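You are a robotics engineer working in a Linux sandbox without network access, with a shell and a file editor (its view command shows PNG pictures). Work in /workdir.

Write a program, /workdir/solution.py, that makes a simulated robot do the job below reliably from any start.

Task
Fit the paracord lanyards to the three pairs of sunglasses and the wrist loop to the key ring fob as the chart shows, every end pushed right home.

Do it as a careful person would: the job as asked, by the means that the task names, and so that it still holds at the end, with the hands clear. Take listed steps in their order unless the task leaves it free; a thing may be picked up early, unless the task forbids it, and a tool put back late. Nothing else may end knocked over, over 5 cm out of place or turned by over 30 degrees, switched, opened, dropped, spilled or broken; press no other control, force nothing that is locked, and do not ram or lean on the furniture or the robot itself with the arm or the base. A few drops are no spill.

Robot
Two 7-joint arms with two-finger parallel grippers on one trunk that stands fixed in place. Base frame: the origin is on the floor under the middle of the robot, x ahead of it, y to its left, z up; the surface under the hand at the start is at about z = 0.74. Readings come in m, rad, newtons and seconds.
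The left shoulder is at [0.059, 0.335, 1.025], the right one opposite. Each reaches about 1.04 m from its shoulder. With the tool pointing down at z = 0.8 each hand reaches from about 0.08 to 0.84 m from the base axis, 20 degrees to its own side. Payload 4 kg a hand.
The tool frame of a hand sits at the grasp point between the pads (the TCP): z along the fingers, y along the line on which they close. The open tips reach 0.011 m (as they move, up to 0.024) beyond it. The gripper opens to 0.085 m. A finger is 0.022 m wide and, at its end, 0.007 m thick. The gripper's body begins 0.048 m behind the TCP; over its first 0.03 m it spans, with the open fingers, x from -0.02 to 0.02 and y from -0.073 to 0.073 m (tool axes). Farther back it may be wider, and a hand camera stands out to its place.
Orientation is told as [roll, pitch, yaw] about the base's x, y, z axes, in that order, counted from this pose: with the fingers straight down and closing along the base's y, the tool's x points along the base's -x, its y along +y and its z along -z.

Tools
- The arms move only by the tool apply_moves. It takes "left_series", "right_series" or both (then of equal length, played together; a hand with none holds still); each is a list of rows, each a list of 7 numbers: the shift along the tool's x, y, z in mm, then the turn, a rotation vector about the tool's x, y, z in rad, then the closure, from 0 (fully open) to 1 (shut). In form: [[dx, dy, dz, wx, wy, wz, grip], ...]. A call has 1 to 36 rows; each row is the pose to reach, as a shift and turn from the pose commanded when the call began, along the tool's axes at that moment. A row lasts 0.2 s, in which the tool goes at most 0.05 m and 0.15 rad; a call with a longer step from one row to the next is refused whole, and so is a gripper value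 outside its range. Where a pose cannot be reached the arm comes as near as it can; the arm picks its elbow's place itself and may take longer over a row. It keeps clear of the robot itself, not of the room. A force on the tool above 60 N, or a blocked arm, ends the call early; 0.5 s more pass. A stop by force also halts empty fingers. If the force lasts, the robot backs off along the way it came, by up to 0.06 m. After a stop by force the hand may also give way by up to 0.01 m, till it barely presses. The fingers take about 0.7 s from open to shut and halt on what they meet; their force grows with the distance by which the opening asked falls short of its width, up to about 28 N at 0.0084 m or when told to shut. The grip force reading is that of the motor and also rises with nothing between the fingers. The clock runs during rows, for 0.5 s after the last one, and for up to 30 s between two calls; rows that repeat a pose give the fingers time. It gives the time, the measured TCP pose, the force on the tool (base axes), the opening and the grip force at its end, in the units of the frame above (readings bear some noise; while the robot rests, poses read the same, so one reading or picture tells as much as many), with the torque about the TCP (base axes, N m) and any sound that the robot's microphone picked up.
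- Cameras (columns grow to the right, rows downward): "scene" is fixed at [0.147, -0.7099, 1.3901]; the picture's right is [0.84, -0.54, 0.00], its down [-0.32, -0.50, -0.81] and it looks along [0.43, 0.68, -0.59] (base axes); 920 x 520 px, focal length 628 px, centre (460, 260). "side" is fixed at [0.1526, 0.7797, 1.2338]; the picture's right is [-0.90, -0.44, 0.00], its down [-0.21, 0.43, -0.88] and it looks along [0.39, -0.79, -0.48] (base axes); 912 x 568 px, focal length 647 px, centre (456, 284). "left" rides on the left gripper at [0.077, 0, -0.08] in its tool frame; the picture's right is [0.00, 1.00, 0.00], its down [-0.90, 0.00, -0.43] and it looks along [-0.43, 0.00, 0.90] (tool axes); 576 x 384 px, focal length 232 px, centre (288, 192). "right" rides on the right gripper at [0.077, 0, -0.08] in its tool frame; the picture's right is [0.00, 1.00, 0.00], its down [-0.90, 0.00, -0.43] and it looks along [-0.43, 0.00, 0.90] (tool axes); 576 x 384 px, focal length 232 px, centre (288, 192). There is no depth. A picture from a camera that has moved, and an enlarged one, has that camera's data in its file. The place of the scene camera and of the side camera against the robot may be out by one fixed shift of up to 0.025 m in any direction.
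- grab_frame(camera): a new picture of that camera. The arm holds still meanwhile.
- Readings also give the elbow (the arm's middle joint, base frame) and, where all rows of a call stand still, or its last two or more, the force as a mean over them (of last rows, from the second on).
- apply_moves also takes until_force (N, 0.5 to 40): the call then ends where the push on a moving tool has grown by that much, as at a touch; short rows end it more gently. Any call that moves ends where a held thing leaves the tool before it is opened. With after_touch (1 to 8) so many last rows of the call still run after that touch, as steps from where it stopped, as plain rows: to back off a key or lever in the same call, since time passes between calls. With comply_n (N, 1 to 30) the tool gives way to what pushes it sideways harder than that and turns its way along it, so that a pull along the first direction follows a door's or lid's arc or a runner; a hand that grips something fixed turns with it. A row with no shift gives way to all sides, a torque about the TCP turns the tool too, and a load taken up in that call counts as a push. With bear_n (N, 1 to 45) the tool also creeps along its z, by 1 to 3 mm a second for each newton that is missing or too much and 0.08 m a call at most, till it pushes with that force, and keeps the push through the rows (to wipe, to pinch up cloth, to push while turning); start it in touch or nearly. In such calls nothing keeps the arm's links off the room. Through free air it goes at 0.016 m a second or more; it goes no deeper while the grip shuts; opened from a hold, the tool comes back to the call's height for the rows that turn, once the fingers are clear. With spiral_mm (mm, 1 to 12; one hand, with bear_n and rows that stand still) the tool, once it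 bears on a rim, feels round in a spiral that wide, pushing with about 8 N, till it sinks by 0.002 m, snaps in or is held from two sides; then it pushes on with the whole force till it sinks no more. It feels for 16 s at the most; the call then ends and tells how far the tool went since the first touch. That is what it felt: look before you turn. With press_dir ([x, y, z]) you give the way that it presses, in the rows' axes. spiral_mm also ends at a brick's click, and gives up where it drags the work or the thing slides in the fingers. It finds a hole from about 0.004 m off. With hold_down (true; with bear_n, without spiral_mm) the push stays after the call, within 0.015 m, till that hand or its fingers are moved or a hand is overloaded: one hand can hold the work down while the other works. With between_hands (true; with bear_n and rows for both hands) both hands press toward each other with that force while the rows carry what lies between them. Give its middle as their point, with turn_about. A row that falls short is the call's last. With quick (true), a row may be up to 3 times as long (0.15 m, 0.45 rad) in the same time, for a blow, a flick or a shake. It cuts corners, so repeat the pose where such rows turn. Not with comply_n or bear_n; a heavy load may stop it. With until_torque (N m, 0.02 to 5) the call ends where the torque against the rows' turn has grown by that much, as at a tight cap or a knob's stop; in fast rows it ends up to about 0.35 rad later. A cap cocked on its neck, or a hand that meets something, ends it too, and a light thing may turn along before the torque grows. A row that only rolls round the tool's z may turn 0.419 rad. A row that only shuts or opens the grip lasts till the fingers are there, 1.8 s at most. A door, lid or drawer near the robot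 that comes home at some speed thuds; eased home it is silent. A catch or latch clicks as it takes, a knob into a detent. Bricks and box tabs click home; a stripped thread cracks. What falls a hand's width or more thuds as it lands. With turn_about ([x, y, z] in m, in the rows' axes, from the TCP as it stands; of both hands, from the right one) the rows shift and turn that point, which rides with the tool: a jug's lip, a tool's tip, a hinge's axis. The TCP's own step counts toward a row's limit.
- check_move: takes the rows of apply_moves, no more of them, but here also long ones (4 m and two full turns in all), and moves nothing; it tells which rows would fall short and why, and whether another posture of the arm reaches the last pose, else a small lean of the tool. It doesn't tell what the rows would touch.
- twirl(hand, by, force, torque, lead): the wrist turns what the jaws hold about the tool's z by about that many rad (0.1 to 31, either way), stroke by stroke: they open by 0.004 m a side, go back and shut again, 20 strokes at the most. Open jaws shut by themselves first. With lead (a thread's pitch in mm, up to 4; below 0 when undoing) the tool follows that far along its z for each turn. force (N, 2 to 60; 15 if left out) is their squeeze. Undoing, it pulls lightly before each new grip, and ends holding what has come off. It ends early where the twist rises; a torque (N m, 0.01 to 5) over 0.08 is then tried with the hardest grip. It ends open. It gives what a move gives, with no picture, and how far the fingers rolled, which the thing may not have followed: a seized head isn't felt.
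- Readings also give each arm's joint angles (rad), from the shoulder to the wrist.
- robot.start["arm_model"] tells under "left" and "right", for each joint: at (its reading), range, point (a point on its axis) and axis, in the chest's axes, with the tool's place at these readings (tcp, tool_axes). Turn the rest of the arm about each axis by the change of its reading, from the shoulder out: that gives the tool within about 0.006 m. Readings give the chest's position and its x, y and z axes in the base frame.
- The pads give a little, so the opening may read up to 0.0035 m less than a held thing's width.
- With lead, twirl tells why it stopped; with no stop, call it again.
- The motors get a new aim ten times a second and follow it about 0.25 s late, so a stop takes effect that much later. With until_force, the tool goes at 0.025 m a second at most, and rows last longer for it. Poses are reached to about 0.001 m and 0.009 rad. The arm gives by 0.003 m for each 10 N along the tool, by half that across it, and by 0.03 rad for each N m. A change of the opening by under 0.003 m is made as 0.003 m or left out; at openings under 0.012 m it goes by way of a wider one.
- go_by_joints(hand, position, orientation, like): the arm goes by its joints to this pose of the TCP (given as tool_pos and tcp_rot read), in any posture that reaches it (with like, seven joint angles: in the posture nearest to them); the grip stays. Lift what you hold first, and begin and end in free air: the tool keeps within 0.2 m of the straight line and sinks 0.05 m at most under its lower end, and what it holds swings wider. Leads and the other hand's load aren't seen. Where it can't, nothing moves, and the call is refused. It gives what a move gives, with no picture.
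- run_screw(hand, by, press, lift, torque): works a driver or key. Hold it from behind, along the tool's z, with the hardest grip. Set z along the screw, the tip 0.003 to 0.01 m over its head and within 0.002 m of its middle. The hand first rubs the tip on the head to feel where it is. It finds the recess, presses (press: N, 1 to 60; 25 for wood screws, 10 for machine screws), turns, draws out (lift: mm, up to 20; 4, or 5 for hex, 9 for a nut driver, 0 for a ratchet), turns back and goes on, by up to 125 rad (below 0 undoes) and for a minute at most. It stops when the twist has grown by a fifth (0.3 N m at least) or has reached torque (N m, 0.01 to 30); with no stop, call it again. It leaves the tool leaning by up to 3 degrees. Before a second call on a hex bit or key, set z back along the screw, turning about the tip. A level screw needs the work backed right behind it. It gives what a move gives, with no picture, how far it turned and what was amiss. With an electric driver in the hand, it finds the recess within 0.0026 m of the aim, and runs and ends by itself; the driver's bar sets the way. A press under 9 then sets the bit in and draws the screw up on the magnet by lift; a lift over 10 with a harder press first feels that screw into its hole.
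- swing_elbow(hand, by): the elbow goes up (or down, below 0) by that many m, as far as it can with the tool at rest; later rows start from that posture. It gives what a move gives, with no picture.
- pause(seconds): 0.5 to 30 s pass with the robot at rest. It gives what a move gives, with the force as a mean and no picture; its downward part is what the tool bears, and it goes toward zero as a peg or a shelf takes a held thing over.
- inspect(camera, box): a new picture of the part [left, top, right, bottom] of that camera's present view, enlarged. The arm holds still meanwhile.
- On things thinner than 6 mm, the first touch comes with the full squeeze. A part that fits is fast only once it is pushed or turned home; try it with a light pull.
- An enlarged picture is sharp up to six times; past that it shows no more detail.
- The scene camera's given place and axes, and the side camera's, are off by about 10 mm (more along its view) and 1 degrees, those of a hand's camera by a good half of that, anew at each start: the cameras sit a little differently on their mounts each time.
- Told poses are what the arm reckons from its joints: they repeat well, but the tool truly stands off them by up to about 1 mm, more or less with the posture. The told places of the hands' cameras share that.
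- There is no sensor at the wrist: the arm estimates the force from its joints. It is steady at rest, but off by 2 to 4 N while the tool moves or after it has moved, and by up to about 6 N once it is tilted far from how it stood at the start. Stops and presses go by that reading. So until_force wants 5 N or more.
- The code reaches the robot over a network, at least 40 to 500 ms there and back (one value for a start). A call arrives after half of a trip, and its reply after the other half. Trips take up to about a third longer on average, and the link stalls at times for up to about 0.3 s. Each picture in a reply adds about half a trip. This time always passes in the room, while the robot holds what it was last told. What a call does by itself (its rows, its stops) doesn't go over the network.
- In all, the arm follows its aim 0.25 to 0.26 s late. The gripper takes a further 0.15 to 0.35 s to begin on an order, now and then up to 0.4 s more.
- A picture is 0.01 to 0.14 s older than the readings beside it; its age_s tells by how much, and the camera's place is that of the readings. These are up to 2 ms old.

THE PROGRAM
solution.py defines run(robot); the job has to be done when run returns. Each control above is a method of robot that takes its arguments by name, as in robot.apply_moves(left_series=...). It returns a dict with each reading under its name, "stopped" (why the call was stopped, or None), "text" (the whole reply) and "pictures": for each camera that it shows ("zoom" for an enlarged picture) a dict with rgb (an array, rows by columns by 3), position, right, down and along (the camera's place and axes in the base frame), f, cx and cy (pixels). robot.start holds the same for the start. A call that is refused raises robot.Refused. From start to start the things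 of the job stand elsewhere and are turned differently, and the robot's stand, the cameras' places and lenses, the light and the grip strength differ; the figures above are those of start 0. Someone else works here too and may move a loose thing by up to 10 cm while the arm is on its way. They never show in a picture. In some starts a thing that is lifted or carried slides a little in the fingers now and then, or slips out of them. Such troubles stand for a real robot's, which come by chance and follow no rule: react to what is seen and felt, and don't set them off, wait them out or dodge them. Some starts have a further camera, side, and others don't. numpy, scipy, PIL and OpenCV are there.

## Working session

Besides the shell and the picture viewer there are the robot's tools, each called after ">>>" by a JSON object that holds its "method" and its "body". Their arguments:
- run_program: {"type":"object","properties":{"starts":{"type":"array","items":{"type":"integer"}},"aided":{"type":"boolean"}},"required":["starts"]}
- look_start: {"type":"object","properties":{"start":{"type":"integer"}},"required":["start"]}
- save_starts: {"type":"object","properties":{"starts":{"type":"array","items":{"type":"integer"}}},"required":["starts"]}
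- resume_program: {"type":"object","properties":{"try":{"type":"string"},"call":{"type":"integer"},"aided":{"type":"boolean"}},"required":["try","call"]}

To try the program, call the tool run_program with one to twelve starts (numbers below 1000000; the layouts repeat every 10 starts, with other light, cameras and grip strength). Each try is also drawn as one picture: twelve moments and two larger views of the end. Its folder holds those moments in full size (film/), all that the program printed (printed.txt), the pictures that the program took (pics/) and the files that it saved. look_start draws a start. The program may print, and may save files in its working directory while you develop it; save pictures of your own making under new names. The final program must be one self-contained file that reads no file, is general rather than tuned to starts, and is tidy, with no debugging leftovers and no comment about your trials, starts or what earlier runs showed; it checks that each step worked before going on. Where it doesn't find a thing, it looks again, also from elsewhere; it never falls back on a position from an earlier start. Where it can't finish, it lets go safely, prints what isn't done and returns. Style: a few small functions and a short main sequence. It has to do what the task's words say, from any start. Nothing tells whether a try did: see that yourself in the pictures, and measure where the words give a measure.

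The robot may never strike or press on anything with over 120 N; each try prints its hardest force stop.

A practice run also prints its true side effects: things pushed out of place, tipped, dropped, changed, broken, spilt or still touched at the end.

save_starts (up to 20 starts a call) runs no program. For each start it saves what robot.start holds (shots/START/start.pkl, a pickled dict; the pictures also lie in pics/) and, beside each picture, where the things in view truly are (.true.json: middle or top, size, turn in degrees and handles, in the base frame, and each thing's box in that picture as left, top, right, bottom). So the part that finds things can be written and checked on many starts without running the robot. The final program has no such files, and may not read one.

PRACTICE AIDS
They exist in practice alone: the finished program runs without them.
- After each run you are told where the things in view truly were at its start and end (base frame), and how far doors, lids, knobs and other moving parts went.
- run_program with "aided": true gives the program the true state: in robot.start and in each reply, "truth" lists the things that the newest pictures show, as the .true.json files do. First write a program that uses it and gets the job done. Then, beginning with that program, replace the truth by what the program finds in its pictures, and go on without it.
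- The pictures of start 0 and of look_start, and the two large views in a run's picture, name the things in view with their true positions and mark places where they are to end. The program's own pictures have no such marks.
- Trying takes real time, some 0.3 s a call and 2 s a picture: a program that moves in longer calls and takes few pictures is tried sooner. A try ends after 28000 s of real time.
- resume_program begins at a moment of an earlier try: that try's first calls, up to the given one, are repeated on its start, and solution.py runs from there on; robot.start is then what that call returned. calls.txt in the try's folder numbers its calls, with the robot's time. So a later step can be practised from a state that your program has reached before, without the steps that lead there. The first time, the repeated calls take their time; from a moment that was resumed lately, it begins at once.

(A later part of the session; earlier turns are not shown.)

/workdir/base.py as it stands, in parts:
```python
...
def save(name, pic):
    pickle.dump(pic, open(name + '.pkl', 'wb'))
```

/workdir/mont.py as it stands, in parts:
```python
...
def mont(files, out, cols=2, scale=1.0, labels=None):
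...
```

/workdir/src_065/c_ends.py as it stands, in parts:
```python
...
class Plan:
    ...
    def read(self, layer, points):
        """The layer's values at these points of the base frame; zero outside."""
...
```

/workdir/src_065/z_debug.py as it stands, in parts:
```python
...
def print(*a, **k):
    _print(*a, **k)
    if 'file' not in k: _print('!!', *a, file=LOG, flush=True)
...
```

>>> {"method": "run_program", "body": {"starts": [270,271,272,273,274,275,276,277,278,279]}}

```text
start 270: the program ran to its end; ended at 767 s after 463 calls; force stops 0; side effects: none; picture: runs/071_start270/film.png
truly, at the start (base frame, m): orange lanyard cord middle [0.498, 0.394, 0.743]; orange cord sleeve middle [0.648, 0.385, 0.746], turned -93.0 degrees; orange cord plug middle [0.349, 0.399, 0.746], turned -93.0 degrees; orange lanyard cord middle [0.618, 0.249, 0.744]; orange cord plug middle [0.478, 0.285, 0.746], turned -125.0 degrees; orange cord sleeve middle [0.763, 0.213, 0.746], turned -104.0 degrees; blue lanyard cord middle [0.449, 0.261, 0.747]; blue cord sleeve middle [0.554, 0.27, 0.746], turned -76.0 degrees; blue cord plug middle [0.43, 0.199, 0.746], turned 36.0 degrees; blue lanyard cord middle [0.521, 0.285, 0.743]; blue cord plug middle [0.424, 0.254, 0.746], turned -55.0 degrees; blue cord sleeve middle [0.625, 0.292, 0.746], turned -86.0 degrees; green lanyard cord middle [0.492, -0.301, 0.743]; green cord sleeve middle [0.642, -0.304, 0.746], turned -92.0 degrees; green cord plug middle [0.343, -0.296, 0.746], turned -92.0 degrees; green lanyard cord middle [0.594, -0.369, 0.743]
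truly, at the end (base frame, m): orange lanyard cord middle [0.395, 0.2, 0.751]; orange cord sleeve middle [0.466, 0.218, 0.78], turned 41.0 degrees; orange cord plug middle [0.471, 0.173, 0.76], turned 91.0 degrees; orange lanyard cord middle [0.404, 0.135, 0.751]; orange cord plug middle [0.471, 0.148, 0.76], turned 92.0 degrees; orange cord sleeve middle [0.465, 0.106, 0.78], turned -92.0 degrees; blue lanyard cord middle [0.401, -0.013, 0.751]; blue cord sleeve middle [0.461, -0.038, 0.78], turned -95.0 degrees; blue cord plug middle [0.471, -0.001, 0.76], turned 93.0 degrees; blue lanyard cord middle [0.397, 0.052, 0.752]; blue cord plug middle [0.471, 0.025, 0.76], turned -86.0 degrees; blue cord sleeve middle [0.469, 0.073, 0.779], turned -93.0 degrees; green lanyard cord middle [0.417, -0.134, 0.751]; green cord sleeve middle [0.461, -0.083, 0.78], turned -72.0 degrees; green cord plug middle [0.471, -0.121, 0.76], turned 87.0 degrees; green lanyard cord middle [0.396, -0.171, 0.753]
All ends are home.

start 271: the program ran to its end; ended at 851 s after 482 calls; force stops 0; side effects: none; picture: runs/071_start271/film.png
truly, at the start (base frame, m): orange lanyard cord middle [0.554, 0.288, 0.743]; orange cord sleeve middle [0.705, 0.282, 0.746], turned -91.0 degrees; orange cord plug middle [0.405, 0.29, 0.746], turned -91.0 degrees; orange lanyard cord middle [0.659, 0.164, 0.744]; orange cord plug middle [0.52, 0.182, 0.746], turned -103.0 degrees; orange cord sleeve middle [0.795, 0.132, 0.746], turned -96.0 degrees; blue lanyard cord middle [0.554, 0.239, 0.743]; blue cord sleeve middle [0.704, 0.25, 0.746], turned -86.0 degrees; blue cord plug middle [0.405, 0.231, 0.746], turned -86.0 degrees; blue lanyard cord middle [0.641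, 0.154, 0.743]; blue cord plug middle [0.493, 0.147, 0.746], turned -88.0 degrees; blue cord sleeve middle [0.791, 0.16, 0.746], turned -87.0 degrees; green lanyard cord middle [0.701, -0.418, 0.746]; green cord sleeve middle [0.799, -0.378, 0.746], turned -91.0 degrees; green cord plug middle [0.707, -0.406, 0.747], turned 25.0 degrees; green lanyard cord middle [0.551, -0.406, 0.743]
truly, at the end (base frame, m): orange lanyard cord middle [0.446, 0.102, 0.752]; orange cord sleeve middle [0.518, 0.12, 0.779], turned 70.0 degrees; orange cord plug middle [0.521, 0.073, 0.76], turned 91.0 degrees; orange lanyard cord middle [0.453, 0.037, 0.751]; orange cord plug middle [0.521, 0.048, 0.76], turned 91.0 degrees; orange cord sleeve middle [0.512, 0.008, 0.78], turned -101.0 degrees; blue lanyard cord middle [0.448, -0.099, 0.752]; blue cord sleeve middle [0.512, -0.139, 0.78], turned -93.0 degrees; blue cord plug middle [0.521, -0.1, 0.76], turned -55.0 degrees; blue lanyard cord middle [0.458, -0.032, 0.752]; blue cord plug middle [0.521, -0.075, 0.76], turned -89.0 degrees; blue cord sleeve middle [0.518, -0.028, 0.779], turned -93.0 degrees; green lanyard cord middle [0.448, -0.267, 0.753]; green cord sleeve middle [0.52, -0.296, 0.779], turned -86.0 degrees; green cord plug middle [0.521, -0.246, 0.76], turned -91.0 degrees; green lanyard cord middle [0.455, -0.218, 0.751]
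All ends are home.

start 272: the program ran to its end; ended at 806 s after 448 calls; force stops 0; side effects: none; picture: runs/071_start272/film.png
truly, at the start (base frame, m): orange lanyard cord middle [0.556, 0.392, 0.743]; orange cord sleeve middle [0.707, 0.383, 0.746], turned -92.0 degrees; orange cord plug middle [0.407, 0.395, 0.746], turned -92.0 degrees; orange lanyard cord middle [0.633, 0.244, 0.743]; orange cord plug middle [0.484, 0.246, 0.746], turned -91.0 degrees; orange cord sleeve middle [0.784, 0.241, 0.746], turned -91.0 degrees; blue lanyard cord middle [0.555, 0.335, 0.743]; blue cord sleeve middle [0.704, 0.313, 0.746], turned -99.0 degrees; blue cord plug middle [0.408, 0.359, 0.746], turned -99.0 degrees; blue lanyard cord middle [0.623, 0.275, 0.743]; blue cord plug middle [0.474, 0.274, 0.746], turned -90.0 degrees; blue cord sleeve middle [0.773, 0.275, 0.746], turned -90.0 degrees; green lanyard cord middle [0.599, -0.287, 0.743]; green cord sleeve middle [0.75, -0.294, 0.746], turned -93.0 degrees; green cord plug middle [0.45, -0.279, 0.746], turned -93.0 degrees; green lanyard cord middle [0.541, -0.315, 0.743]
truly, at the end (base frame, m): orange lanyard cord middle [0.452, 0.211, 0.752]; orange cord sleeve middle [0.526, 0.231, 0.782], turned -165.0 degrees; orange cord plug middle [0.521, 0.173, 0.76], turned 91.0 degrees; orange lanyard cord middle [0.448, 0.141, 0.75]; orange cord plug middle [0.521, 0.148, 0.76], turned 92.0 degrees; orange cord sleeve middle [0.504, 0.121, 0.781], turned -31.0 degrees; blue lanyard cord middle [0.447, 0.055, 0.752]; blue cord sleeve middle [0.519, 0.073, 0.779], turned -87.0 degrees; blue cord plug middle [0.521, 0.025, 0.76], turned 91.0 degrees; blue lanyard cord middle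 [0.454, -0.008, 0.751]; blue cord plug middle [0.521, 0.0, 0.76], turned 91.0 degrees; blue cord sleeve middle [0.511, -0.039, 0.78], turned -98.0 degrees; green lanyard cord middle [0.45, -0.1, 0.751]; green cord sleeve middle [0.51, -0.085, 0.78], turned 87.0 degrees; green cord plug middle [0.521, -0.122, 0.76], turned 89.0 degrees; green lanyard cord middle [0.448, -0.179, 0.752]
All ends are home.

start 273: the program ran to its end; ended at 777 s after 446 calls; force stops 0; side effects: none; picture: runs/071_start273/film.png
truly, at the start (base frame, m): orange lanyard cord middle [0.601, 0.336, 0.743]; orange cord sleeve middle [0.749, 0.344, 0.746], turned -95.0 degrees; orange cord plug middle [0.453, 0.329, 0.746], turned -86.0 degrees; orange lanyard cord middle [0.502, 0.382, 0.743]; orange cord plug middle [0.353, 0.384, 0.746], turned -91.0 degrees; orange cord sleeve middle [0.652, 0.379, 0.746], turned -90.0 degrees; blue lanyard cord middle [0.536, 0.358, 0.744]; blue cord sleeve middle [0.658, 0.403, 0.749], turned 4.0 degrees; blue cord plug middle [0.389, 0.349, 0.746], turned -78.0 degrees; blue lanyard cord middle [0.538, 0.291, 0.743]; blue cord plug middle [0.389, 0.292, 0.746], turned -90.0 degrees; blue cord sleeve middle [0.688, 0.289, 0.746], turned -90.0 degrees; green lanyard cord middle [0.515, -0.248, 0.743]; green cord sleeve middle [0.665, -0.257, 0.746], turned -94.0 degrees; green cord plug middle [0.366, -0.237, 0.746], turned -94.0 degrees; green lanyard cord middle [0.641, -0.292, 0.743]
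truly, at the end (base frame, m): orange lanyard cord middle [0.397, 0.249, 0.751]; orange cord sleeve middle [0.469, 0.271, 0.779], turned -92.0 degrees; orange cord plug middle [0.471, 0.223, 0.76], turned 91.0 degrees; orange lanyard cord middle [0.393, 0.175, 0.752]; orange cord plug middle [0.471, 0.197, 0.76], turned 62.0 degrees; orange cord sleeve middle [0.461, 0.159, 0.78], turned -94.0 degrees; blue lanyard cord middle [0.395, 0.101, 0.752]; blue cord sleeve middle [0.466, 0.121, 0.78], turned 86.0 degrees; blue cord plug middle [0.471, 0.075, 0.76], turned 91.0 degrees; blue lanyard cord middle [0.403, 0.036, 0.751]; blue cord plug middle [0.471, 0.05, 0.76], turned 92.0 degrees; blue cord sleeve middle [0.465, 0.009, 0.779], turned 108.0 degrees; green lanyard cord middle [0.403, -0.068, 0.75]; green cord sleeve middle [0.46, -0.035, 0.78], turned -36.0 degrees; green cord plug middle [0.471, -0.072, 0.76], turned 89.0 degrees; green lanyard cord middle [0.396, -0.123, 0.754]
All ends are home.

start 274: the program ran to its end; ended at 832 s after 479 calls; force stops 0; side effects: none; picture: runs/071_start274/film.png
truly, at the start (base frame, m): orange lanyard cord middle [0.493, 0.44, 0.744]; orange cord sleeve middle [0.606, 0.458, 0.746], turned 156.0 degrees; orange cord plug middle [0.403, 0.444, 0.746], turned 163.0 degrees; orange lanyard cord middle [0.439, 0.433, 0.744]; orange cord plug middle [0.393, 0.414, 0.746], turned 3.0 degrees; orange cord sleeve middle [0.454, 0.326, 0.746], turned -145.0 degrees; blue lanyard cord middle [0.593, 0.395, 0.743]; blue cord sleeve middle [0.722, 0.448, 0.746], turned -74.0 degrees; blue cord plug middle [0.458, 0.352, 0.746], turned -65.0 degrees; blue lanyard cord middle [0.527, 0.294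, 0.743]; blue cord plug middle [0.378, 0.292, 0.746], turned -90.0 degrees; blue cord sleeve middle [0.678, 0.293, 0.746], turned -90.0 degrees; green lanyard cord middle [0.45, -0.228, 0.743]; green cord sleeve middle [0.598, -0.257, 0.746], turned -101.0 degrees; green cord plug middle [0.304, -0.199, 0.746], turned -101.0 degrees; green lanyard cord middle [0.523, -0.299, 0.743]
truly, at the end (base frame, m): orange lanyard cord middle [0.347, 0.247, 0.752]; orange cord sleeve middle [0.42, 0.272, 0.779], turned 86.0 degrees; orange cord plug middle [0.421, 0.223, 0.76], turned 90.0 degrees; orange lanyard cord middle [0.343, 0.176, 0.752]; orange cord plug middle [0.421, 0.198, 0.76], turned 90.0 degrees; orange cord sleeve middle [0.41, 0.161, 0.78], turned 89.0 degrees; blue lanyard cord middle [0.346, 0.105, 0.752]; blue cord sleeve middle [0.419, 0.123, 0.779], turned -95.0 degrees; blue cord plug middle [0.421, 0.075, 0.76], turned 92.0 degrees; blue lanyard cord middle [0.351, 0.04, 0.751]; blue cord plug middle [0.421, 0.049, 0.76], turned 92.0 degrees; blue cord sleeve middle [0.411, 0.011, 0.78], turned 93.0 degrees; green lanyard cord middle [0.354, -0.06, 0.751]; green cord sleeve middle [0.416, -0.028, 0.78], turned 88.0 degrees; green cord plug middle [0.421, -0.072, 0.76], turned 88.0 degrees; green lanyard cord middle [0.354, -0.13, 0.753]
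All ends are home.

start 275: the program ran to its end; ended at 872 s after 509 calls; force stops 0; side effects: none; picture: runs/071_start275/film.png
truly, at the start (base frame, m): orange lanyard cord middle [0.685, 0.345, 0.743]; orange cord sleeve middle [0.836, 0.35, 0.746], turned -87.0 degrees; orange cord plug middle [0.537, 0.335, 0.746], turned -87.0 degrees; orange lanyard cord middle [0.768, 0.278, 0.743]; orange cord plug middle [0.621, 0.303, 0.746], turned -100.0 degrees; orange cord sleeve middle [0.916, 0.25, 0.746], turned -100.0 degrees; blue lanyard cord middle [0.699, 0.242, 0.743]; blue cord sleeve middle [0.85, 0.243, 0.746], turned -90.0 degrees; blue cord plug middle [0.55, 0.244, 0.746], turned -90.0 degrees; blue lanyard cord middle [0.672, 0.202, 0.743]; blue cord plug middle [0.524, 0.213, 0.746], turned -94.0 degrees; blue cord sleeve middle [0.822, 0.19, 0.746], turned -94.0 degrees; green lanyard cord middle [0.84, -0.351, 0.744]; green cord sleeve middle [0.883, -0.44, 0.746], turned -107.0 degrees; green cord plug middle [0.932, -0.297, 0.746], turned 84.0 degrees; green lanyard cord middle [0.691, -0.366, 0.743]
truly, at the end (base frame, m): orange lanyard cord middle [0.548, 0.152, 0.753]; orange cord sleeve middle [0.621, 0.177, 0.78], turned -85.0 degrees; orange cord plug middle [0.621, 0.123, 0.76], turned 91.0 degrees; orange lanyard cord middle [0.551, 0.091, 0.75]; orange cord plug middle [0.621, 0.098, 0.76], turned 91.0 degrees; orange cord sleeve middle [0.605, 0.066, 0.78], turned 74.0 degrees; blue lanyard cord middle [0.546, 0.003, 0.752]; blue cord sleeve middle [0.618, 0.021, 0.78], turned 77.0 degrees; blue cord plug middle [0.621, -0.025, 0.76], turned 91.0 degrees; blue lanyard cord middle [0.553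, -0.059, 0.751]; blue cord plug middle [0.621, -0.05, 0.76], turned 91.0 degrees; blue cord sleeve middle [0.613, -0.09, 0.78], turned 95.0 degrees; green lanyard cord middle [0.548, -0.206, 0.754]; green cord sleeve middle [0.618, -0.243, 0.779], turned -89.0 degrees; green cord plug middle [0.621, -0.196, 0.76], turned 95.0 degrees; green lanyard cord middle [0.547, -0.158, 0.751]
All ends are home.

start 276: the program ran to its end; ended at 798 s after 459 calls; force stops 0; side effects: none; picture: runs/071_start276/film.png
truly, at the start (base frame, m): orange lanyard cord middle [0.736, 0.337, 0.743]; orange cord sleeve middle [0.887, 0.333, 0.746], turned -91.0 degrees; orange cord plug middle [0.587, 0.337, 0.746], turned -91.0 degrees; orange lanyard cord middle [0.665, 0.404, 0.743]; orange cord plug middle [0.516, 0.402, 0.746], turned -90.0 degrees; orange cord sleeve middle [0.815, 0.404, 0.746], turned -90.0 degrees; blue lanyard cord middle [0.612, 0.379, 0.743]; blue cord sleeve middle [0.762, 0.365, 0.746], turned -96.0 degrees; blue cord plug middle [0.464, 0.395, 0.746], turned -96.0 degrees; blue lanyard cord middle [0.67, 0.311, 0.743]; blue cord plug middle [0.521, 0.315, 0.746], turned -92.0 degrees; blue cord sleeve middle [0.82, 0.305, 0.746], turned -92.0 degrees; green lanyard cord middle [0.657, -0.299, 0.743]; green cord sleeve middle [0.797, -0.352, 0.746], turned -111.0 degrees; green cord plug middle [0.518, -0.245, 0.746], turned -111.0 degrees; green lanyard cord middle [0.676, -0.301, 0.743]
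truly, at the end (base frame, m): orange lanyard cord middle [0.503, 0.188, 0.751]; orange cord sleeve middle [0.56, 0.161, 0.78], turned -120.0 degrees; orange cord plug middle [0.571, 0.198, 0.76], turned 92.0 degrees; orange lanyard cord middle [0.499, 0.234, 0.753]; orange cord plug middle [0.571, 0.223, 0.76], turned 91.0 degrees; orange cord sleeve middle [0.57, 0.272, 0.779], turned -16.0 degrees; blue lanyard cord middle [0.496, 0.104, 0.752]; blue cord sleeve middle [0.568, 0.122, 0.78], turned -62.0 degrees; blue cord plug middle [0.571, 0.075, 0.76], turned 91.0 degrees; blue lanyard cord middle [0.504, 0.04, 0.75]; blue cord plug middle [0.571, 0.05, 0.76], turned 92.0 degrees; blue cord sleeve middle [0.562, 0.011, 0.78], turned -116.0 degrees; green lanyard cord middle [0.5, -0.054, 0.751]; green cord sleeve middle [0.562, -0.032, 0.78], turned 90.0 degrees; green cord plug middle [0.571, -0.071, 0.76], turned 89.0 degrees; green lanyard cord middle [0.496, -0.117, 0.752]
All ends are home.

start 277: the program ran to its end; ended at 894 s after 509 calls; force stops 0; side effects: none; picture: runs/071_start277/film.png
truly, at the start (base frame, m): orange lanyard cord middle [0.682, 0.334, 0.743]; orange cord sleeve middle [0.833, 0.334, 0.746], turned -89.0 degrees; orange cord plug middle [0.533, 0.329, 0.746], turned -89.0 degrees; orange lanyard cord middle [0.717, 0.269, 0.743]; orange cord plug middle [0.568, 0.27, 0.746], turned -91.0 degrees; orange cord sleeve middle [0.867, 0.266, 0.746], turned -91.0 degrees; blue lanyard cord middle [0.668, 0.249, 0.743]; blue cord sleeve middle [0.818, 0.25, 0.746], turned -90.0 degrees; blue cord plug middle [0.519, 0.25, 0.746], turned -90.0 degrees; blue lanyard cord middle [0.682, 0.204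, 0.743]; blue cord plug middle [0.533, 0.208, 0.746], turned -92.0 degrees; blue cord sleeve middle [0.833, 0.198, 0.746], turned -92.0 degrees; green lanyard cord middle [0.707, -0.33, 0.743]; green cord sleeve middle [0.858, -0.332, 0.746], turned -91.0 degrees; green cord plug middle [0.558, -0.327, 0.746], turned -91.0 degrees; green lanyard cord middle [0.641, -0.428, 0.743]
truly, at the end (base frame, m): orange lanyard cord middle [0.547, 0.145, 0.752]; orange cord sleeve middle [0.619, 0.171, 0.779], turned 72.0 degrees; orange cord plug middle [0.621, 0.123, 0.76], turned 91.0 degrees; orange lanyard cord middle [0.551, 0.079, 0.751]; orange cord plug middle [0.621, 0.098, 0.76], turned 91.0 degrees; orange cord sleeve middle [0.611, 0.059, 0.78], turned -119.0 degrees; blue lanyard cord middle [0.545, 0.001, 0.752]; blue cord sleeve middle [0.618, 0.021, 0.78], turned -86.0 degrees; blue cord plug middle [0.621, -0.025, 0.76], turned 91.0 degrees; blue lanyard cord middle [0.554, -0.063, 0.751]; blue cord plug middle [0.621, -0.05, 0.76], turned 91.0 degrees; blue cord sleeve middle [0.613, -0.091, 0.78], turned -119.0 degrees; green lanyard cord middle [0.552, -0.175, 0.751]; green cord sleeve middle [0.607, -0.138, 0.78], turned 16.0 degrees; green cord plug middle [0.621, -0.171, 0.76], turned 88.0 degrees; green lanyard cord middle [0.556, -0.246, 0.751]
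right hand: the end is not between the fingers
All ends are home.

start 278: the program ran to its end; ended at 844 s after 434 calls; force stops 0; side effects: none; picture: runs/071_start278/film.png
truly, at the start (base frame, m): orange lanyard cord middle [0.692, 0.412, 0.748]; orange cord sleeve middle [0.794, 0.306, 0.749], turned 22.0 degrees; orange cord plug middle [0.566, 0.485, 0.746], turned -100.0 degrees; orange lanyard cord middle [0.773, 0.462, 0.743]; orange cord plug middle [0.627, 0.45, 0.746], turned -85.0 degrees; orange cord sleeve middle [0.918, 0.483, 0.746], turned -84.0 degrees; blue lanyard cord middle [0.645, 0.422, 0.743]; blue cord sleeve middle [0.795, 0.413, 0.746], turned -94.0 degrees; blue cord plug middle [0.496, 0.434, 0.746], turned -94.0 degrees; blue lanyard cord middle [0.73, 0.377, 0.743]; blue cord plug middle [0.581, 0.377, 0.746], turned -91.0 degrees; blue cord sleeve middle [0.88, 0.374, 0.746], turned -91.0 degrees; green lanyard cord middle [0.678, -0.19, 0.743]; green cord sleeve middle [0.829, -0.195, 0.746], turned -92.0 degrees; green cord plug middle [0.53, -0.183, 0.746], turned -92.0 degrees; green lanyard cord middle [0.708, -0.266, 0.744]
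truly, at the end (base frame, m): orange lanyard cord middle [0.555, 0.241, 0.751]; orange cord sleeve middle [0.61, 0.211, 0.78], turned -94.0 degrees; orange cord plug middle [0.621, 0.248, 0.76], turned 92.0 degrees; orange lanyard cord middle [0.548, 0.298, 0.752]; orange cord plug middle [0.621, 0.273, 0.76], turned 91.0 degrees; orange cord sleeve middle [0.62, 0.322, 0.779], turned -90.0 degrees; blue lanyard cord middle [0.546, 0.152, 0.752]; blue cord sleeve middle [0.618, 0.172, 0.779], turned -86.0 degrees; blue cord plug middle [0.621, 0.125, 0.76], turned 91.0 degrees; blue lanyard cord middle [0.555, 0.092, 0.751]; blue cord plug middle [0.621, 0.1, 0.76], turned 92.0 degrees; blue cord sleeve middle [0.612, 0.06, 0.78], turned -83.0 degrees; green lanyard cord middle [0.551, 0.002, 0.751]; green cord sleeve middle [0.612, 0.018, 0.78], turned 94.0 degrees; green cord plug middle [0.621, -0.021, 0.76], turned 89.0 degrees; green lanyard cord middle [0.547, -0.072, 0.752]
All ends are home.

start 279: the program ran to its end; ended at 870 s after 452 calls; force stops 0; side effects: none; picture: runs/071_start279/film.png
truly, at the start (base frame, m): orange lanyard cord middle [0.603, 0.33, 0.743]; orange cord sleeve middle [0.753, 0.319, 0.746], turned -93.0 degrees; orange cord plug middle [0.454, 0.336, 0.746], turned -93.0 degrees; orange lanyard cord middle [0.624, 0.291, 0.743]; orange cord plug middle [0.475, 0.305, 0.746], turned -96.0 degrees; orange cord sleeve middle [0.773, 0.274, 0.746], turned -96.0 degrees; blue lanyard cord middle [0.667, 0.238, 0.744]; blue cord sleeve middle [0.807, 0.213, 0.746], turned -95.0 degrees; blue cord plug middle [0.531, 0.246, 0.746], turned -89.0 degrees; blue lanyard cord middle [0.61, 0.224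, 0.743]; blue cord plug middle [0.462, 0.214, 0.746], turned -87.0 degrees; blue cord sleeve middle [0.759, 0.232, 0.746], turned -85.0 degrees; green lanyard cord middle [0.61, -0.382, 0.747]; green cord sleeve middle [0.697, -0.375, 0.746], turned -82.0 degrees; green cord plug middle [0.505, -0.363, 0.746], turned -94.0 degrees; green lanyard cord middle [0.543, -0.359, 0.743]
truly, at the end (base frame, m): orange lanyard cord middle [0.446, 0.149, 0.752]; orange cord sleeve middle [0.519, 0.171, 0.78], turned -77.0 degrees; orange cord plug middle [0.521, 0.123, 0.76], turned 91.0 degrees; orange lanyard cord middle [0.454, 0.084, 0.751]; orange cord plug middle [0.521, 0.098, 0.76], turned 92.0 degrees; orange cord sleeve middle [0.511, 0.059, 0.78], turned -93.0 degrees; blue lanyard cord middle [0.446, 0.001, 0.752]; blue cord sleeve middle [0.518, 0.022, 0.78], turned -80.0 degrees; blue cord plug middle [0.521, -0.025, 0.76], turned 92.0 degrees; blue lanyard cord middle [0.452, -0.065, 0.751]; blue cord plug middle [0.521, -0.05, 0.76], turned 93.0 degrees; blue cord sleeve middle [0.512, -0.09, 0.78], turned -102.0 degrees; green lanyard cord middle [0.447, -0.213, 0.753]; green cord sleeve middle [0.52, -0.246, 0.779], turned 94.0 degrees; green cord plug middle [0.521, -0.197, 0.76], turned 89.0 degrees; green lanyard cord middle [0.459, -0.171, 0.751]
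All ends are home.
```

```bash
cd /workdir && ls runs/071_start270 runs/071_start270/film; ls runs/071_start270/pics | tail -8; cat mont.py; for s in 270 271 272 273 274 275 276 277 278 279; do echo "$s: $(cat runs/071_start$s/printed.txt | tr '\n' '|')"; done; grep -n "def " solution.py | tail -40
```

```text
runs/071_start270:
calls.txt
film
film.png
pics
printed.txt
solution.py

runs/071_start270/film:
00_0s.png
01_43s.png
02_71s.png
03_111s.png
04_142s.png
05_195s.png
06_246s.png
07_339s.png
08_420s.png
09_576s.png
10_673s.png
11_767s.png
492_zoom.json
492_zoom.png
494_zoom.json
494_zoom.png
496_zoom.json
496_zoom.png
503_zoom.json
503_zoom.png
import sys, numpy as np
from PIL import Image, ImageDraw
def mont(files, out, cols=2, scale=1.0, labels=None):
    ims=[Image.open(f).convert('RGB') if isinstance(f,str) else Image.fromarray(f) for f in files]
    ims=[i.resize((int(i.width*scale),int(i.height*scale)),Image.LANCZOS) if scale!=1 else i for i in ims]
    w=max(i.width for i in ims); h=max(i.height for i in ims)
    W=Image.new('RGB',(w*cols,h*((len(ims)+cols-1)//cols)))
    for k,i in enumerate(ims):
        W.paste(i,((k%cols)*w,(k//cols)*h))
        lab = labels[k] if labels else (files[k].split('/')[-1] if isinstance(files[k],str) else '')
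        ImageDraw.Draw(W).text(((k%cols)*w+3,(k//cols)*h+3),lab,fill=(255,0,255))
    W.save(out)
if __name__=='__main__':
    mont(sys.argv[4:],sys.argv[1],int(sys.argv[2]),float(sys.argv[3]))
270: All ends are home.|
271: All ends are home.|
272: All ends are home.|
273: All ends are home.|
274: All ends are home.|
275: All ends are home.|
276: All ends are home.|
277: right hand: the end is not between the fingers|All ends are home.|
278: All ends are home.|
279: All ends are home.|
686:    def follow(self, colour, stop):
698:    def paths(self, colour):
702:    def gap(self, path, sockets):
709:def footprint(frame, xs, ys):
713:def near_chart(rack, grip):
717:def hand_fits(rack, grip):
725:def grip_frame(end):
729:def pickable(hand, survey, end):
745:def pinches(hand, survey, ends, paths):
762:def landing_spot(hand, survey, y, farthest=0.22):
764:    def cost(offset):
775:def take_end(hand, seen):
793:def check_hold(hand):
798:def held_shift(hand, socket, height):
813:def take_cord(hand, choices):
832:def lay_out(hand, landing, length, yaw, leaves):
849:def let_go(hand):
855:def put_down(hand, pose):
864:def back_out(hand):
875:def loose_pinches(hand, survey, colour):
877:    def beyond_fitted(pinch):
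888:def fetch_cord(hand, survey, colour, pile):
903:def half_fitted_path(hand, survey, first):
912:def free_end(hand, survey, first, end):
934:def line_up(hand, socket, mouth, height):
945:def push_sleeve(hand, socket, tip, height):
957:def find_hole(hand, start):
972:def push_plug(hand, socket, hole, height):
984:def push_home(hand, socket, mouth, height):
996:def seat_block(hand, colour):
1021:def see_tip(hand, socket, aside=0.0):
1034:def see_socket(hand, socket):
1042:def fit_first_end(hand, sockets):
1061:def find_free_end(hand, socket, first):
1075:def fit_second_end(hand, socket, first):
1088:def persist(step, hand, *arguments):
1101:def cords_of(hand, colour):
1110:def fit_cords(hand, colour):
1116:def do_side(hand, rack, colours):
1126:def run(robot):
```

View /workdir/runs/071_start277/film.png

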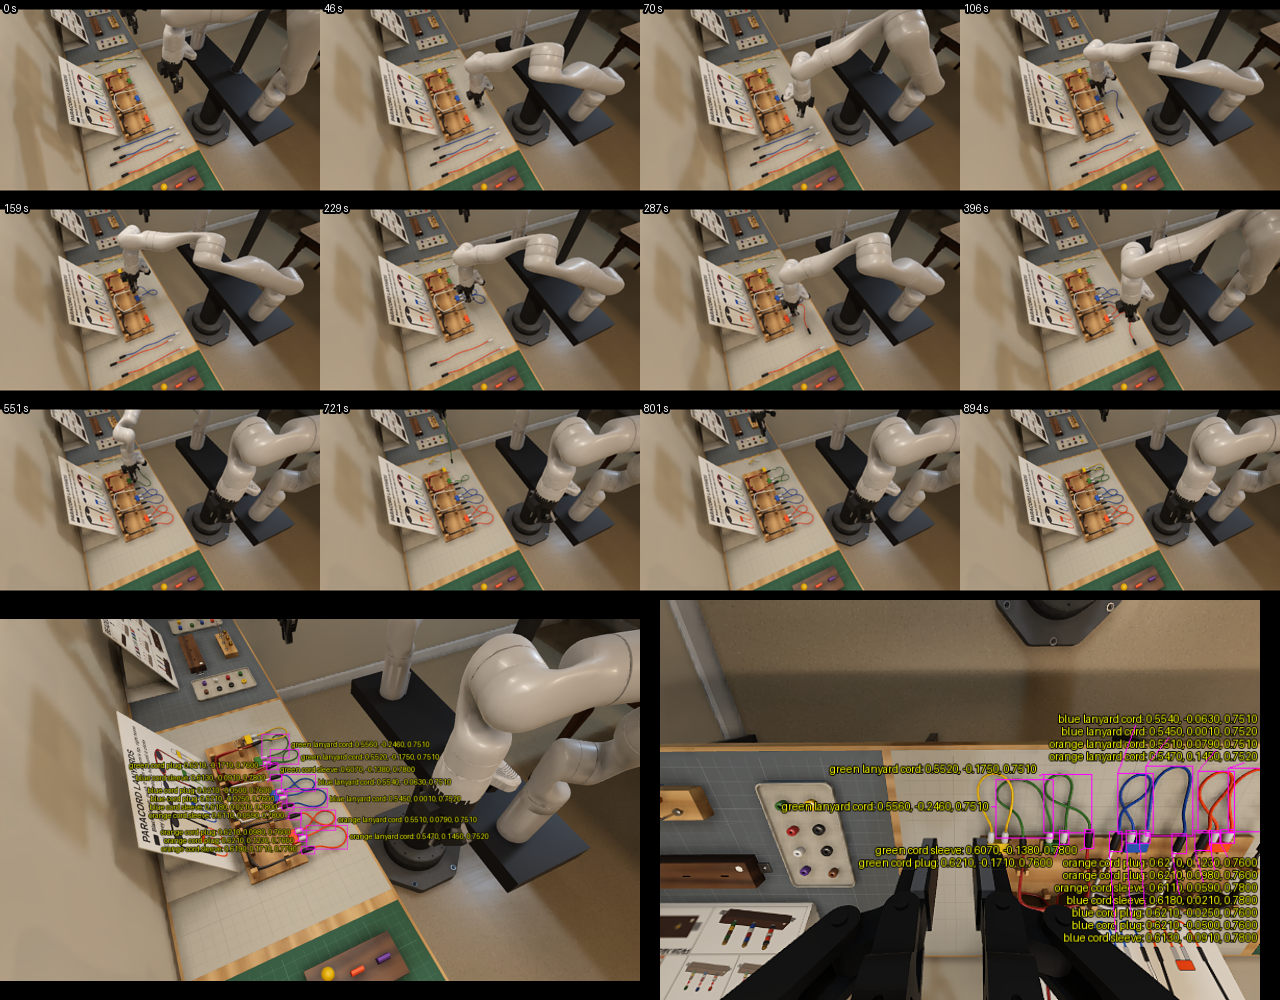

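```bash
cd /workdir && sed -n 1042,1141p solution.py; python3 - <<'E'
from PIL import Image
from mont import mont
import numpy as np
ims=[];lab=[]
for s in range(270,280):
    im=Image.open(f'runs/071_start{s}/film.png').convert('RGB')
    ims.append(np.array(im.crop((660,600,1260,1000))));lab.append(str(s))
mont(ims,'v/m.png',3,0.9,lab)
E
ls runs/071_start277/pics | tail -14; tail -12 runs/071_start277/calls.txt | cut -c1-200
```

```text
def fit_first_end(hand, sockets):
    """Take a loose cord by one end and push that home in one of its two sockets. Gives that socket."""
    rack, colour, pile = hand.rack, sockets[0].colour, BOARD_Y[hand.out] + 0.1 * hand.out
    survey = Survey(hand, [(-0.08, pile - 0.22 * hand.out), (-0.08, pile), (0.1, pile)])
    choices = [(end, socket) for end in survey.ends for socket in sockets
               if (end.colour, end.kind) == (colour, socket.kind) and pickable(hand, survey, end)]
    if not choices:
        fetch_cord(hand, survey, colour, pile)
        return None
    end, socket = min(choices, key=lambda choice: np.linalg.norm(choice[0].frame.origin - choice[1].frame(rack).origin)
                      + 0.15 * sockets.index(choice[1]))
    mouth = see_socket(hand, socket)
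    landing = landing_spot(hand, survey, rack.local(mouth.origin)[1])
    height = take_end(hand, end)
    lay_out(hand, landing, CORD[colour], rack.yaw, rack.yaw + np.pi)
    push_home(hand, socket, mouth, height)
    return socket


def find_free_end(hand, socket, first):
    """Look for the end whose cord leads to the first socket. Gives the survey, and that end or None."""
    survey, y = Survey(hand, []), hand.rack.local(first.frame(hand.rack).origin)[1]
    last_cord = socket.colour == "yellow" or socket.side == hand.out
    for x, outward in ((-0.08, 0.115), (-0.08, 0.22), (-0.08, -0.05), (0.04, 0.17)):
        survey.add([(x, y + outward * hand.out)])
        gaps = [(survey.gap(survey.follow(end.colour, end.frame), [first]), end) for end in survey.ends
                if (end.colour, end.kind) == (socket.colour, socket.kind)]
        gap, end = min(gaps, key=lambda pair: pair[0], default=(np.inf, None))
        if end and (gap < 0.06 or last_cord):
            return survey, end
    return survey, None


def fit_second_end(hand, socket, first):
    """Push the free end of a half-fitted cord home."""
    survey, end = find_free_end(hand, socket, first)
    if not (end and pickable(hand, survey, end)):
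        free_end(hand, survey, first, end)
        return None
    mouth = see_socket(hand, socket)
    height = take_end(hand, end)
    hand.shift(0.05 * UP, step=0.015)
    push_home(hand, socket, mouth, height)
    return socket


def persist(step, hand, *arguments):
    """Repeat a step till it gives its result, letting go safely after each failure."""
    for _ in range(8):
        try:
            result = step(hand, *arguments)
            if result:
                return result
        except Trouble as trouble:
            print(f"{hand.side} hand: {trouble}")
            back_out(hand)
    raise Trouble("too many tries")


def cords_of(hand, colour):
    """The two sockets of each cord of this colour, from the middle of the rack outward."""
    inner, outer = -hand.out, hand.out
    if colour == "yellow":
        return [[Socket(colour, "plug", inner), Socket(colour, "plug", outer)]]
    return [[Socket(colour, "sleeve", inner), Socket(colour, "plug", inner)],
            [Socket(colour, "plug", outer), Socket(colour, "sleeve", outer)]]


def fit_cords(hand, colour):
    for sockets in cords_of(hand, colour):
        first = persist(fit_first_end, hand, sockets)
        persist(fit_second_end, hand, sockets[1 - sockets.index(first)], first)


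def do_side(hand, rack, colours):
    persist(get_ready, hand, rack)
    if "yellow" in colours:
        with suppress(Trouble):
            seat_block(hand, "yellow")
    for colour in colours:
        with suppress(Trouble):
            fit_cords(hand, colour)


def run(robot):
    work = {Hand(robot, "left"): ("blue", "orange"), Hand(robot, "right"): ("green", "yellow")}
    for hand in work:
        hand.park()
    try:
        rack = find_rack(work)
    except Trouble as trouble:
        print(f"Nothing is fitted: {trouble}")
        return
    for hand, colours in work.items():
        with suppress(Trouble):
            do_side(hand, rack, colours)
        hand.park()
    left_over = [str(socket) for hand, colours in work.items() for colour in colours
                 for sockets in cords_of(hand, colour) for socket in sockets if socket not in hand.fitted]
    print("Not fitted: " + ", ".join(left_over) if left_over else "All ends are home.")
511_zoom.json
511_zoom.png
514_zoom.json
514_zoom.png
528_zoom.json
528_zoom.png
540_zoom.json
540_zoom.png
542_zoom.json
542_zoom.png
544_zoom.json
544_zoom.png
550_zoom.json
550_zoom.png
498 874.4 s inspect
499 876.8 s apply_moves
500 877.7 s apply_moves
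501 880.2 s apply_moves
502 882.6 s apply_moves
503 885.3 s apply_moves
504 886.4 s apply_moves
505 887.7 s apply_moves
506 889.1 s apply_moves
507 890.0 s apply_moves
508 892.5 s apply_moves
509 893.7 s go_by_joints
```

View /workdir/v/m.png

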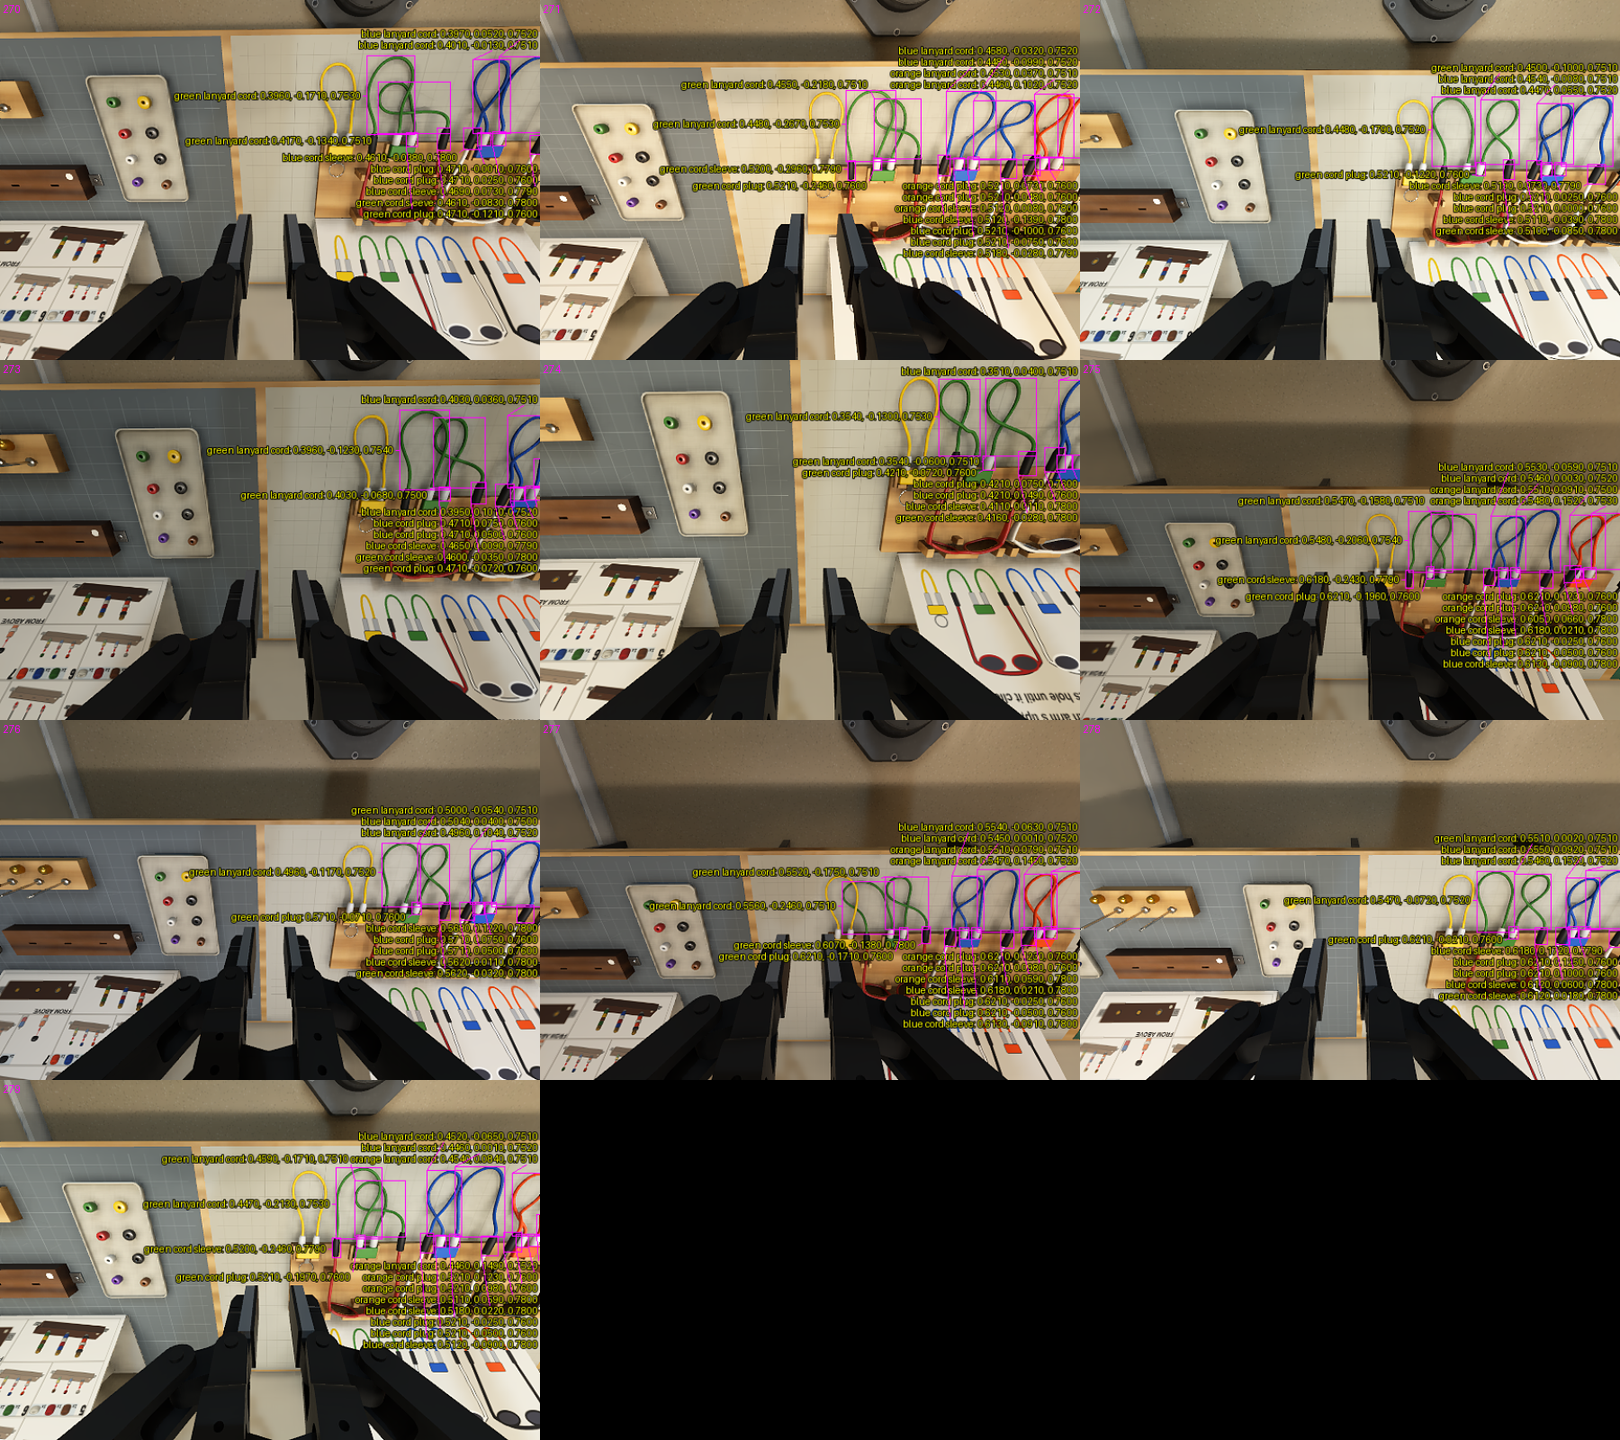

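```bash
cd /workdir && cp solution.py final_071.py && md5sum final_071.py && for s in 270 271 272 273 274 275 276 277 278 279; do echo "$s $(tail -1 runs/071_start$s/calls.txt)"; done
cat > solution.py <<'E'
def run(robot):
    seen = {}
    for camera in ("right", "scene", "left"):
        reply = robot.grab_frame(camera=camera)
        for thing in reply.get("truth") or []:
            if isinstance(thing, dict):
                place = thing.get("middle") or thing.get("top")
                seen[(thing.get("name"), tuple(round(v, 4) for v in place))] = 1
            else:
                print(thing)
    for name, place in sorted(seen, key=lambda k: k[1][1]):
        if "lanyard cord" not in name and not name.startswith(("orange cord", "blue cord")):
            print(name, place)
E
python3 - <<'E'
import json,glob
f=sorted(glob.glob('/workdir/shots/*/pics/*right*.true.json'))[:1]
print(f); print(open(f[0]).read()[:900] if f else '')
E
```

```text
32cd397444006863397baed31cbbb71a  final_071.py
270 463 767.3 s go_by_joints
271 482 850.6 s go_by_joints
272 448 805.7 s go_by_joints
273 446 776.7 s go_by_joints
274 479 831.9 s go_by_joints
275 509 872.2 s go_by_joints
276 459 797.7 s go_by_joints
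277 509 893.7 s go_by_joints
278 434 843.5 s go_by_joints
279 452 869.8 s go_by_joints
['/workdir/shots/0/pics/000_right.true.json']
{"time_s": 0.0, "things": [{"name": "orange lanyard cord", "centre": [0.497, 0.394, 0.743], "corners": [[0.361, 0.398, 0.746], [0.633, 0.386, 0.746], [0.633, 0.386, 0.746], [0.361, 0.398, 0.746]], "top_z": 0.746, "box": [566, 217, 576, 233]}, {"name": "orange cord sleeve", "centre": [0.648, 0.386, 0.746], "size": [0.012, 0.012, 0.033], "yaw": -92.0, "tilt": 90, "foot_top_z": [0.74, 0.752], "box": [556, 231, 570, 246]}, {"name": "orange cord plug", "centre": [0.348, 0.399, 0.746], "size": [0.012, 0.012, 0.03], "yaw": -93.0, "tilt": 90, "foot_top_z": [0.74, 0.752]}, {"name": "orange lanyard cord", "centre": [0.618, 0.25, 0.744], "corners": [[0.489, 0.278, 0.746], [0.749, 0.217, 0.746], [0.749, 0.217, 0.746], [0.489, 0.278, 0.746]], "top_z": 0.747, "box": [474, 173, 550, 271]}, {"name": "orange cord plug", "centre": [0.478, 0.285, 0.746], "size": [0.012, 0.012, 0.03], "yaw": -125.0, "tilt":
```

```bash
cd /workdir && cat > solution.py <<'E'
def run(robot):
    seen = {}
    for camera in ("right", "scene"):
        reply = robot.grab_frame(camera=camera)
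        truth = reply.get("truth") or []
        if isinstance(truth, dict):
            truth = truth.get("things", [])
        for thing in truth:
            seen[(thing["name"], tuple(thing.get("centre") or (0, 0, 0)))] = thing
    for (name, place), thing in sorted(seen.items(), key=lambda k: k[0][1][1]):
        if "lanyard cord" not in name and not name.startswith(("orange cord", "blue cord")):
            print(name, place, thing.get("tilt"))
    robot.inspect(camera="right", box=[290, 60, 576, 250])
E
```

```text
(no output)
```

>>> {"method": "resume_program", "body": {"try": "071_start270", "call": 463, "aided": true}}

```text
start 270: the program ran to its end; ended at 768 s after 3 calls; force stops 0; side effects: none; picture: runs/072_start270/film.png
truly, at the start (base frame, m): orange lanyard cord middle [0.498, 0.394, 0.743]; orange cord sleeve middle [0.648, 0.385, 0.746], turned -93.0 degrees; orange cord plug middle [0.349, 0.399, 0.746], turned -93.0 degrees; orange lanyard cord middle [0.618, 0.249, 0.744]; orange cord plug middle [0.478, 0.285, 0.746], turned -125.0 degrees; orange cord sleeve middle [0.763, 0.213, 0.746], turned -104.0 degrees; blue lanyard cord middle [0.449, 0.261, 0.747]; blue cord sleeve middle [0.554, 0.27, 0.746], turned -76.0 degrees; blue cord plug middle [0.43, 0.199, 0.746], turned 36.0 degrees; blue lanyard cord middle [0.521, 0.285, 0.743]; blue cord plug middle [0.424, 0.254, 0.746], turned -55.0 degrees; blue cord sleeve middle [0.625, 0.292, 0.746], turned -86.0 degrees; green lanyard cord middle [0.492, -0.301, 0.743]; green cord sleeve middle [0.642, -0.304, 0.746], turned -92.0 degrees; green cord plug middle [0.343, -0.296, 0.746], turned -92.0 degrees; green lanyard cord middle [0.594, -0.369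, 0.743]
truly, at the end (base frame, m): orange lanyard cord middle [0.395, 0.2, 0.751]; orange cord sleeve middle [0.466, 0.218, 0.78], turned 41.0 degrees; orange cord plug middle [0.471, 0.173, 0.76], turned 91.0 degrees; orange lanyard cord middle [0.404, 0.135, 0.751]; orange cord plug middle [0.471, 0.148, 0.76], turned 92.0 degrees; orange cord sleeve middle [0.465, 0.106, 0.78], turned -92.0 degrees; blue lanyard cord middle [0.401, -0.013, 0.751]; blue cord sleeve middle [0.461, -0.038, 0.78], turned -95.0 degrees; blue cord plug middle [0.471, -0.001, 0.76], turned 93.0 degrees; blue lanyard cord middle [0.397, 0.052, 0.752]; blue cord plug middle [0.471, 0.025, 0.76], turned -86.0 degrees; blue cord sleeve middle [0.469, 0.073, 0.779], turned -93.0 degrees; green lanyard cord middle [0.417, -0.134, 0.751]; green cord sleeve middle [0.461, -0.083, 0.78], turned -72.0 degrees; green cord plug middle [0.471, -0.121, 0.76], turned 87.0 degrees; green lanyard cord middle [0.396, -0.171, 0.753]
green cord plug (0.471, -0.121, 0.76) 90
green cord sleeve (0.461, -0.083, 0.78) 90
```

```bash
cd /workdir && cat > solution.py <<'E'
import numpy as np
from PIL import Image
def run(robot):
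    reply = robot.grab_frame(camera="scene")
    truth = reply["truth"]
    truth = truth.get("things", []) if isinstance(truth, dict) else truth
    blue = np.mean([t["centre"] for t in truth if t["name"] == "blue cord plug"], 0)
    for name, dy, half in (("green", -0.148, 90), ("yellow", -0.254, 45)):
        robot.go_by_joints(hand="right", position=[float(blue[0] + 0.077), float(blue[1] + dy), 0.88], orientation=[0, 0, 0])
        z = robot.inspect(camera="right", box=[288 - half, 81 - 30 * half // 45, 288 + half, 81 + 30 * half // 45])
        Image.fromarray(z["pictures"]["zoom"]["rgb"]).save(f"check_{name}.png")
E
```

```text
(no output)
```

>>> {"method": "resume_program", "body": {"try": "071_start270", "call": 463, "aided": true}}

```text
start 270: the program ran to its end; ended at 772 s after 5 calls; force stops 0; side effects: none; picture: runs/073_start270/film.png
truly, at the start (base frame, m): orange lanyard cord middle [0.498, 0.394, 0.743]; orange cord sleeve middle [0.648, 0.385, 0.746], turned -93.0 degrees; orange cord plug middle [0.349, 0.399, 0.746], turned -93.0 degrees; orange lanyard cord middle [0.618, 0.249, 0.744]; orange cord plug middle [0.478, 0.285, 0.746], turned -125.0 degrees; orange cord sleeve middle [0.763, 0.213, 0.746], turned -104.0 degrees; blue lanyard cord middle [0.449, 0.261, 0.747]; blue cord sleeve middle [0.554, 0.27, 0.746], turned -76.0 degrees; blue cord plug middle [0.43, 0.199, 0.746], turned 36.0 degrees; blue lanyard cord middle [0.521, 0.285, 0.743]; blue cord plug middle [0.424, 0.254, 0.746], turned -55.0 degrees; blue cord sleeve middle [0.625, 0.292, 0.746], turned -86.0 degrees; green lanyard cord middle [0.492, -0.301, 0.743]; green cord sleeve middle [0.642, -0.304, 0.746], turned -92.0 degrees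; green cord plug middle [0.343, -0.296, 0.746], turned -92.0 degrees; green lanyard cord middle [0.594, -0.369, 0.743]
truly, at the end (base frame, m): orange lanyard cord middle [0.395, 0.2, 0.751]; orange cord sleeve middle [0.466, 0.218, 0.78], turned 41.0 degrees; orange cord plug middle [0.471, 0.173, 0.76], turned 91.0 degrees; orange lanyard cord middle [0.404, 0.135, 0.751]; orange cord plug middle [0.471, 0.148, 0.76], turned 92.0 degrees; orange cord sleeve middle [0.465, 0.106, 0.78], turned -92.0 degrees; blue lanyard cord middle [0.401, -0.013, 0.751]; blue cord sleeve middle [0.461, -0.038, 0.78], turned -95.0 degrees; blue cord plug middle [0.471, -0.001, 0.76], turned 93.0 degrees; blue lanyard cord middle [0.397, 0.052, 0.752]; blue cord plug middle [0.471, 0.025, 0.76], turned -86.0 degrees; blue cord sleeve middle [0.469, 0.073, 0.779], turned -93.0 degrees; green lanyard cord middle [0.417, -0.134, 0.751]; green cord sleeve middle [0.461, -0.083, 0.78], turned -72.0 degrees; green cord plug middle [0.471, -0.121, 0.76], turned 87.0 degrees; green lanyard cord middle [0.396, -0.171, 0.753]
```

```bash
cd /workdir && ls runs/073_start270 && python3 mont.py v/m.png 2 1 runs/073_start270/check_green.png runs/073_start270/check_yellow.png
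```

```text
calls.txt
check_green.png
check_yellow.png
film
film.png
pics
printed.txt
solution.py
```

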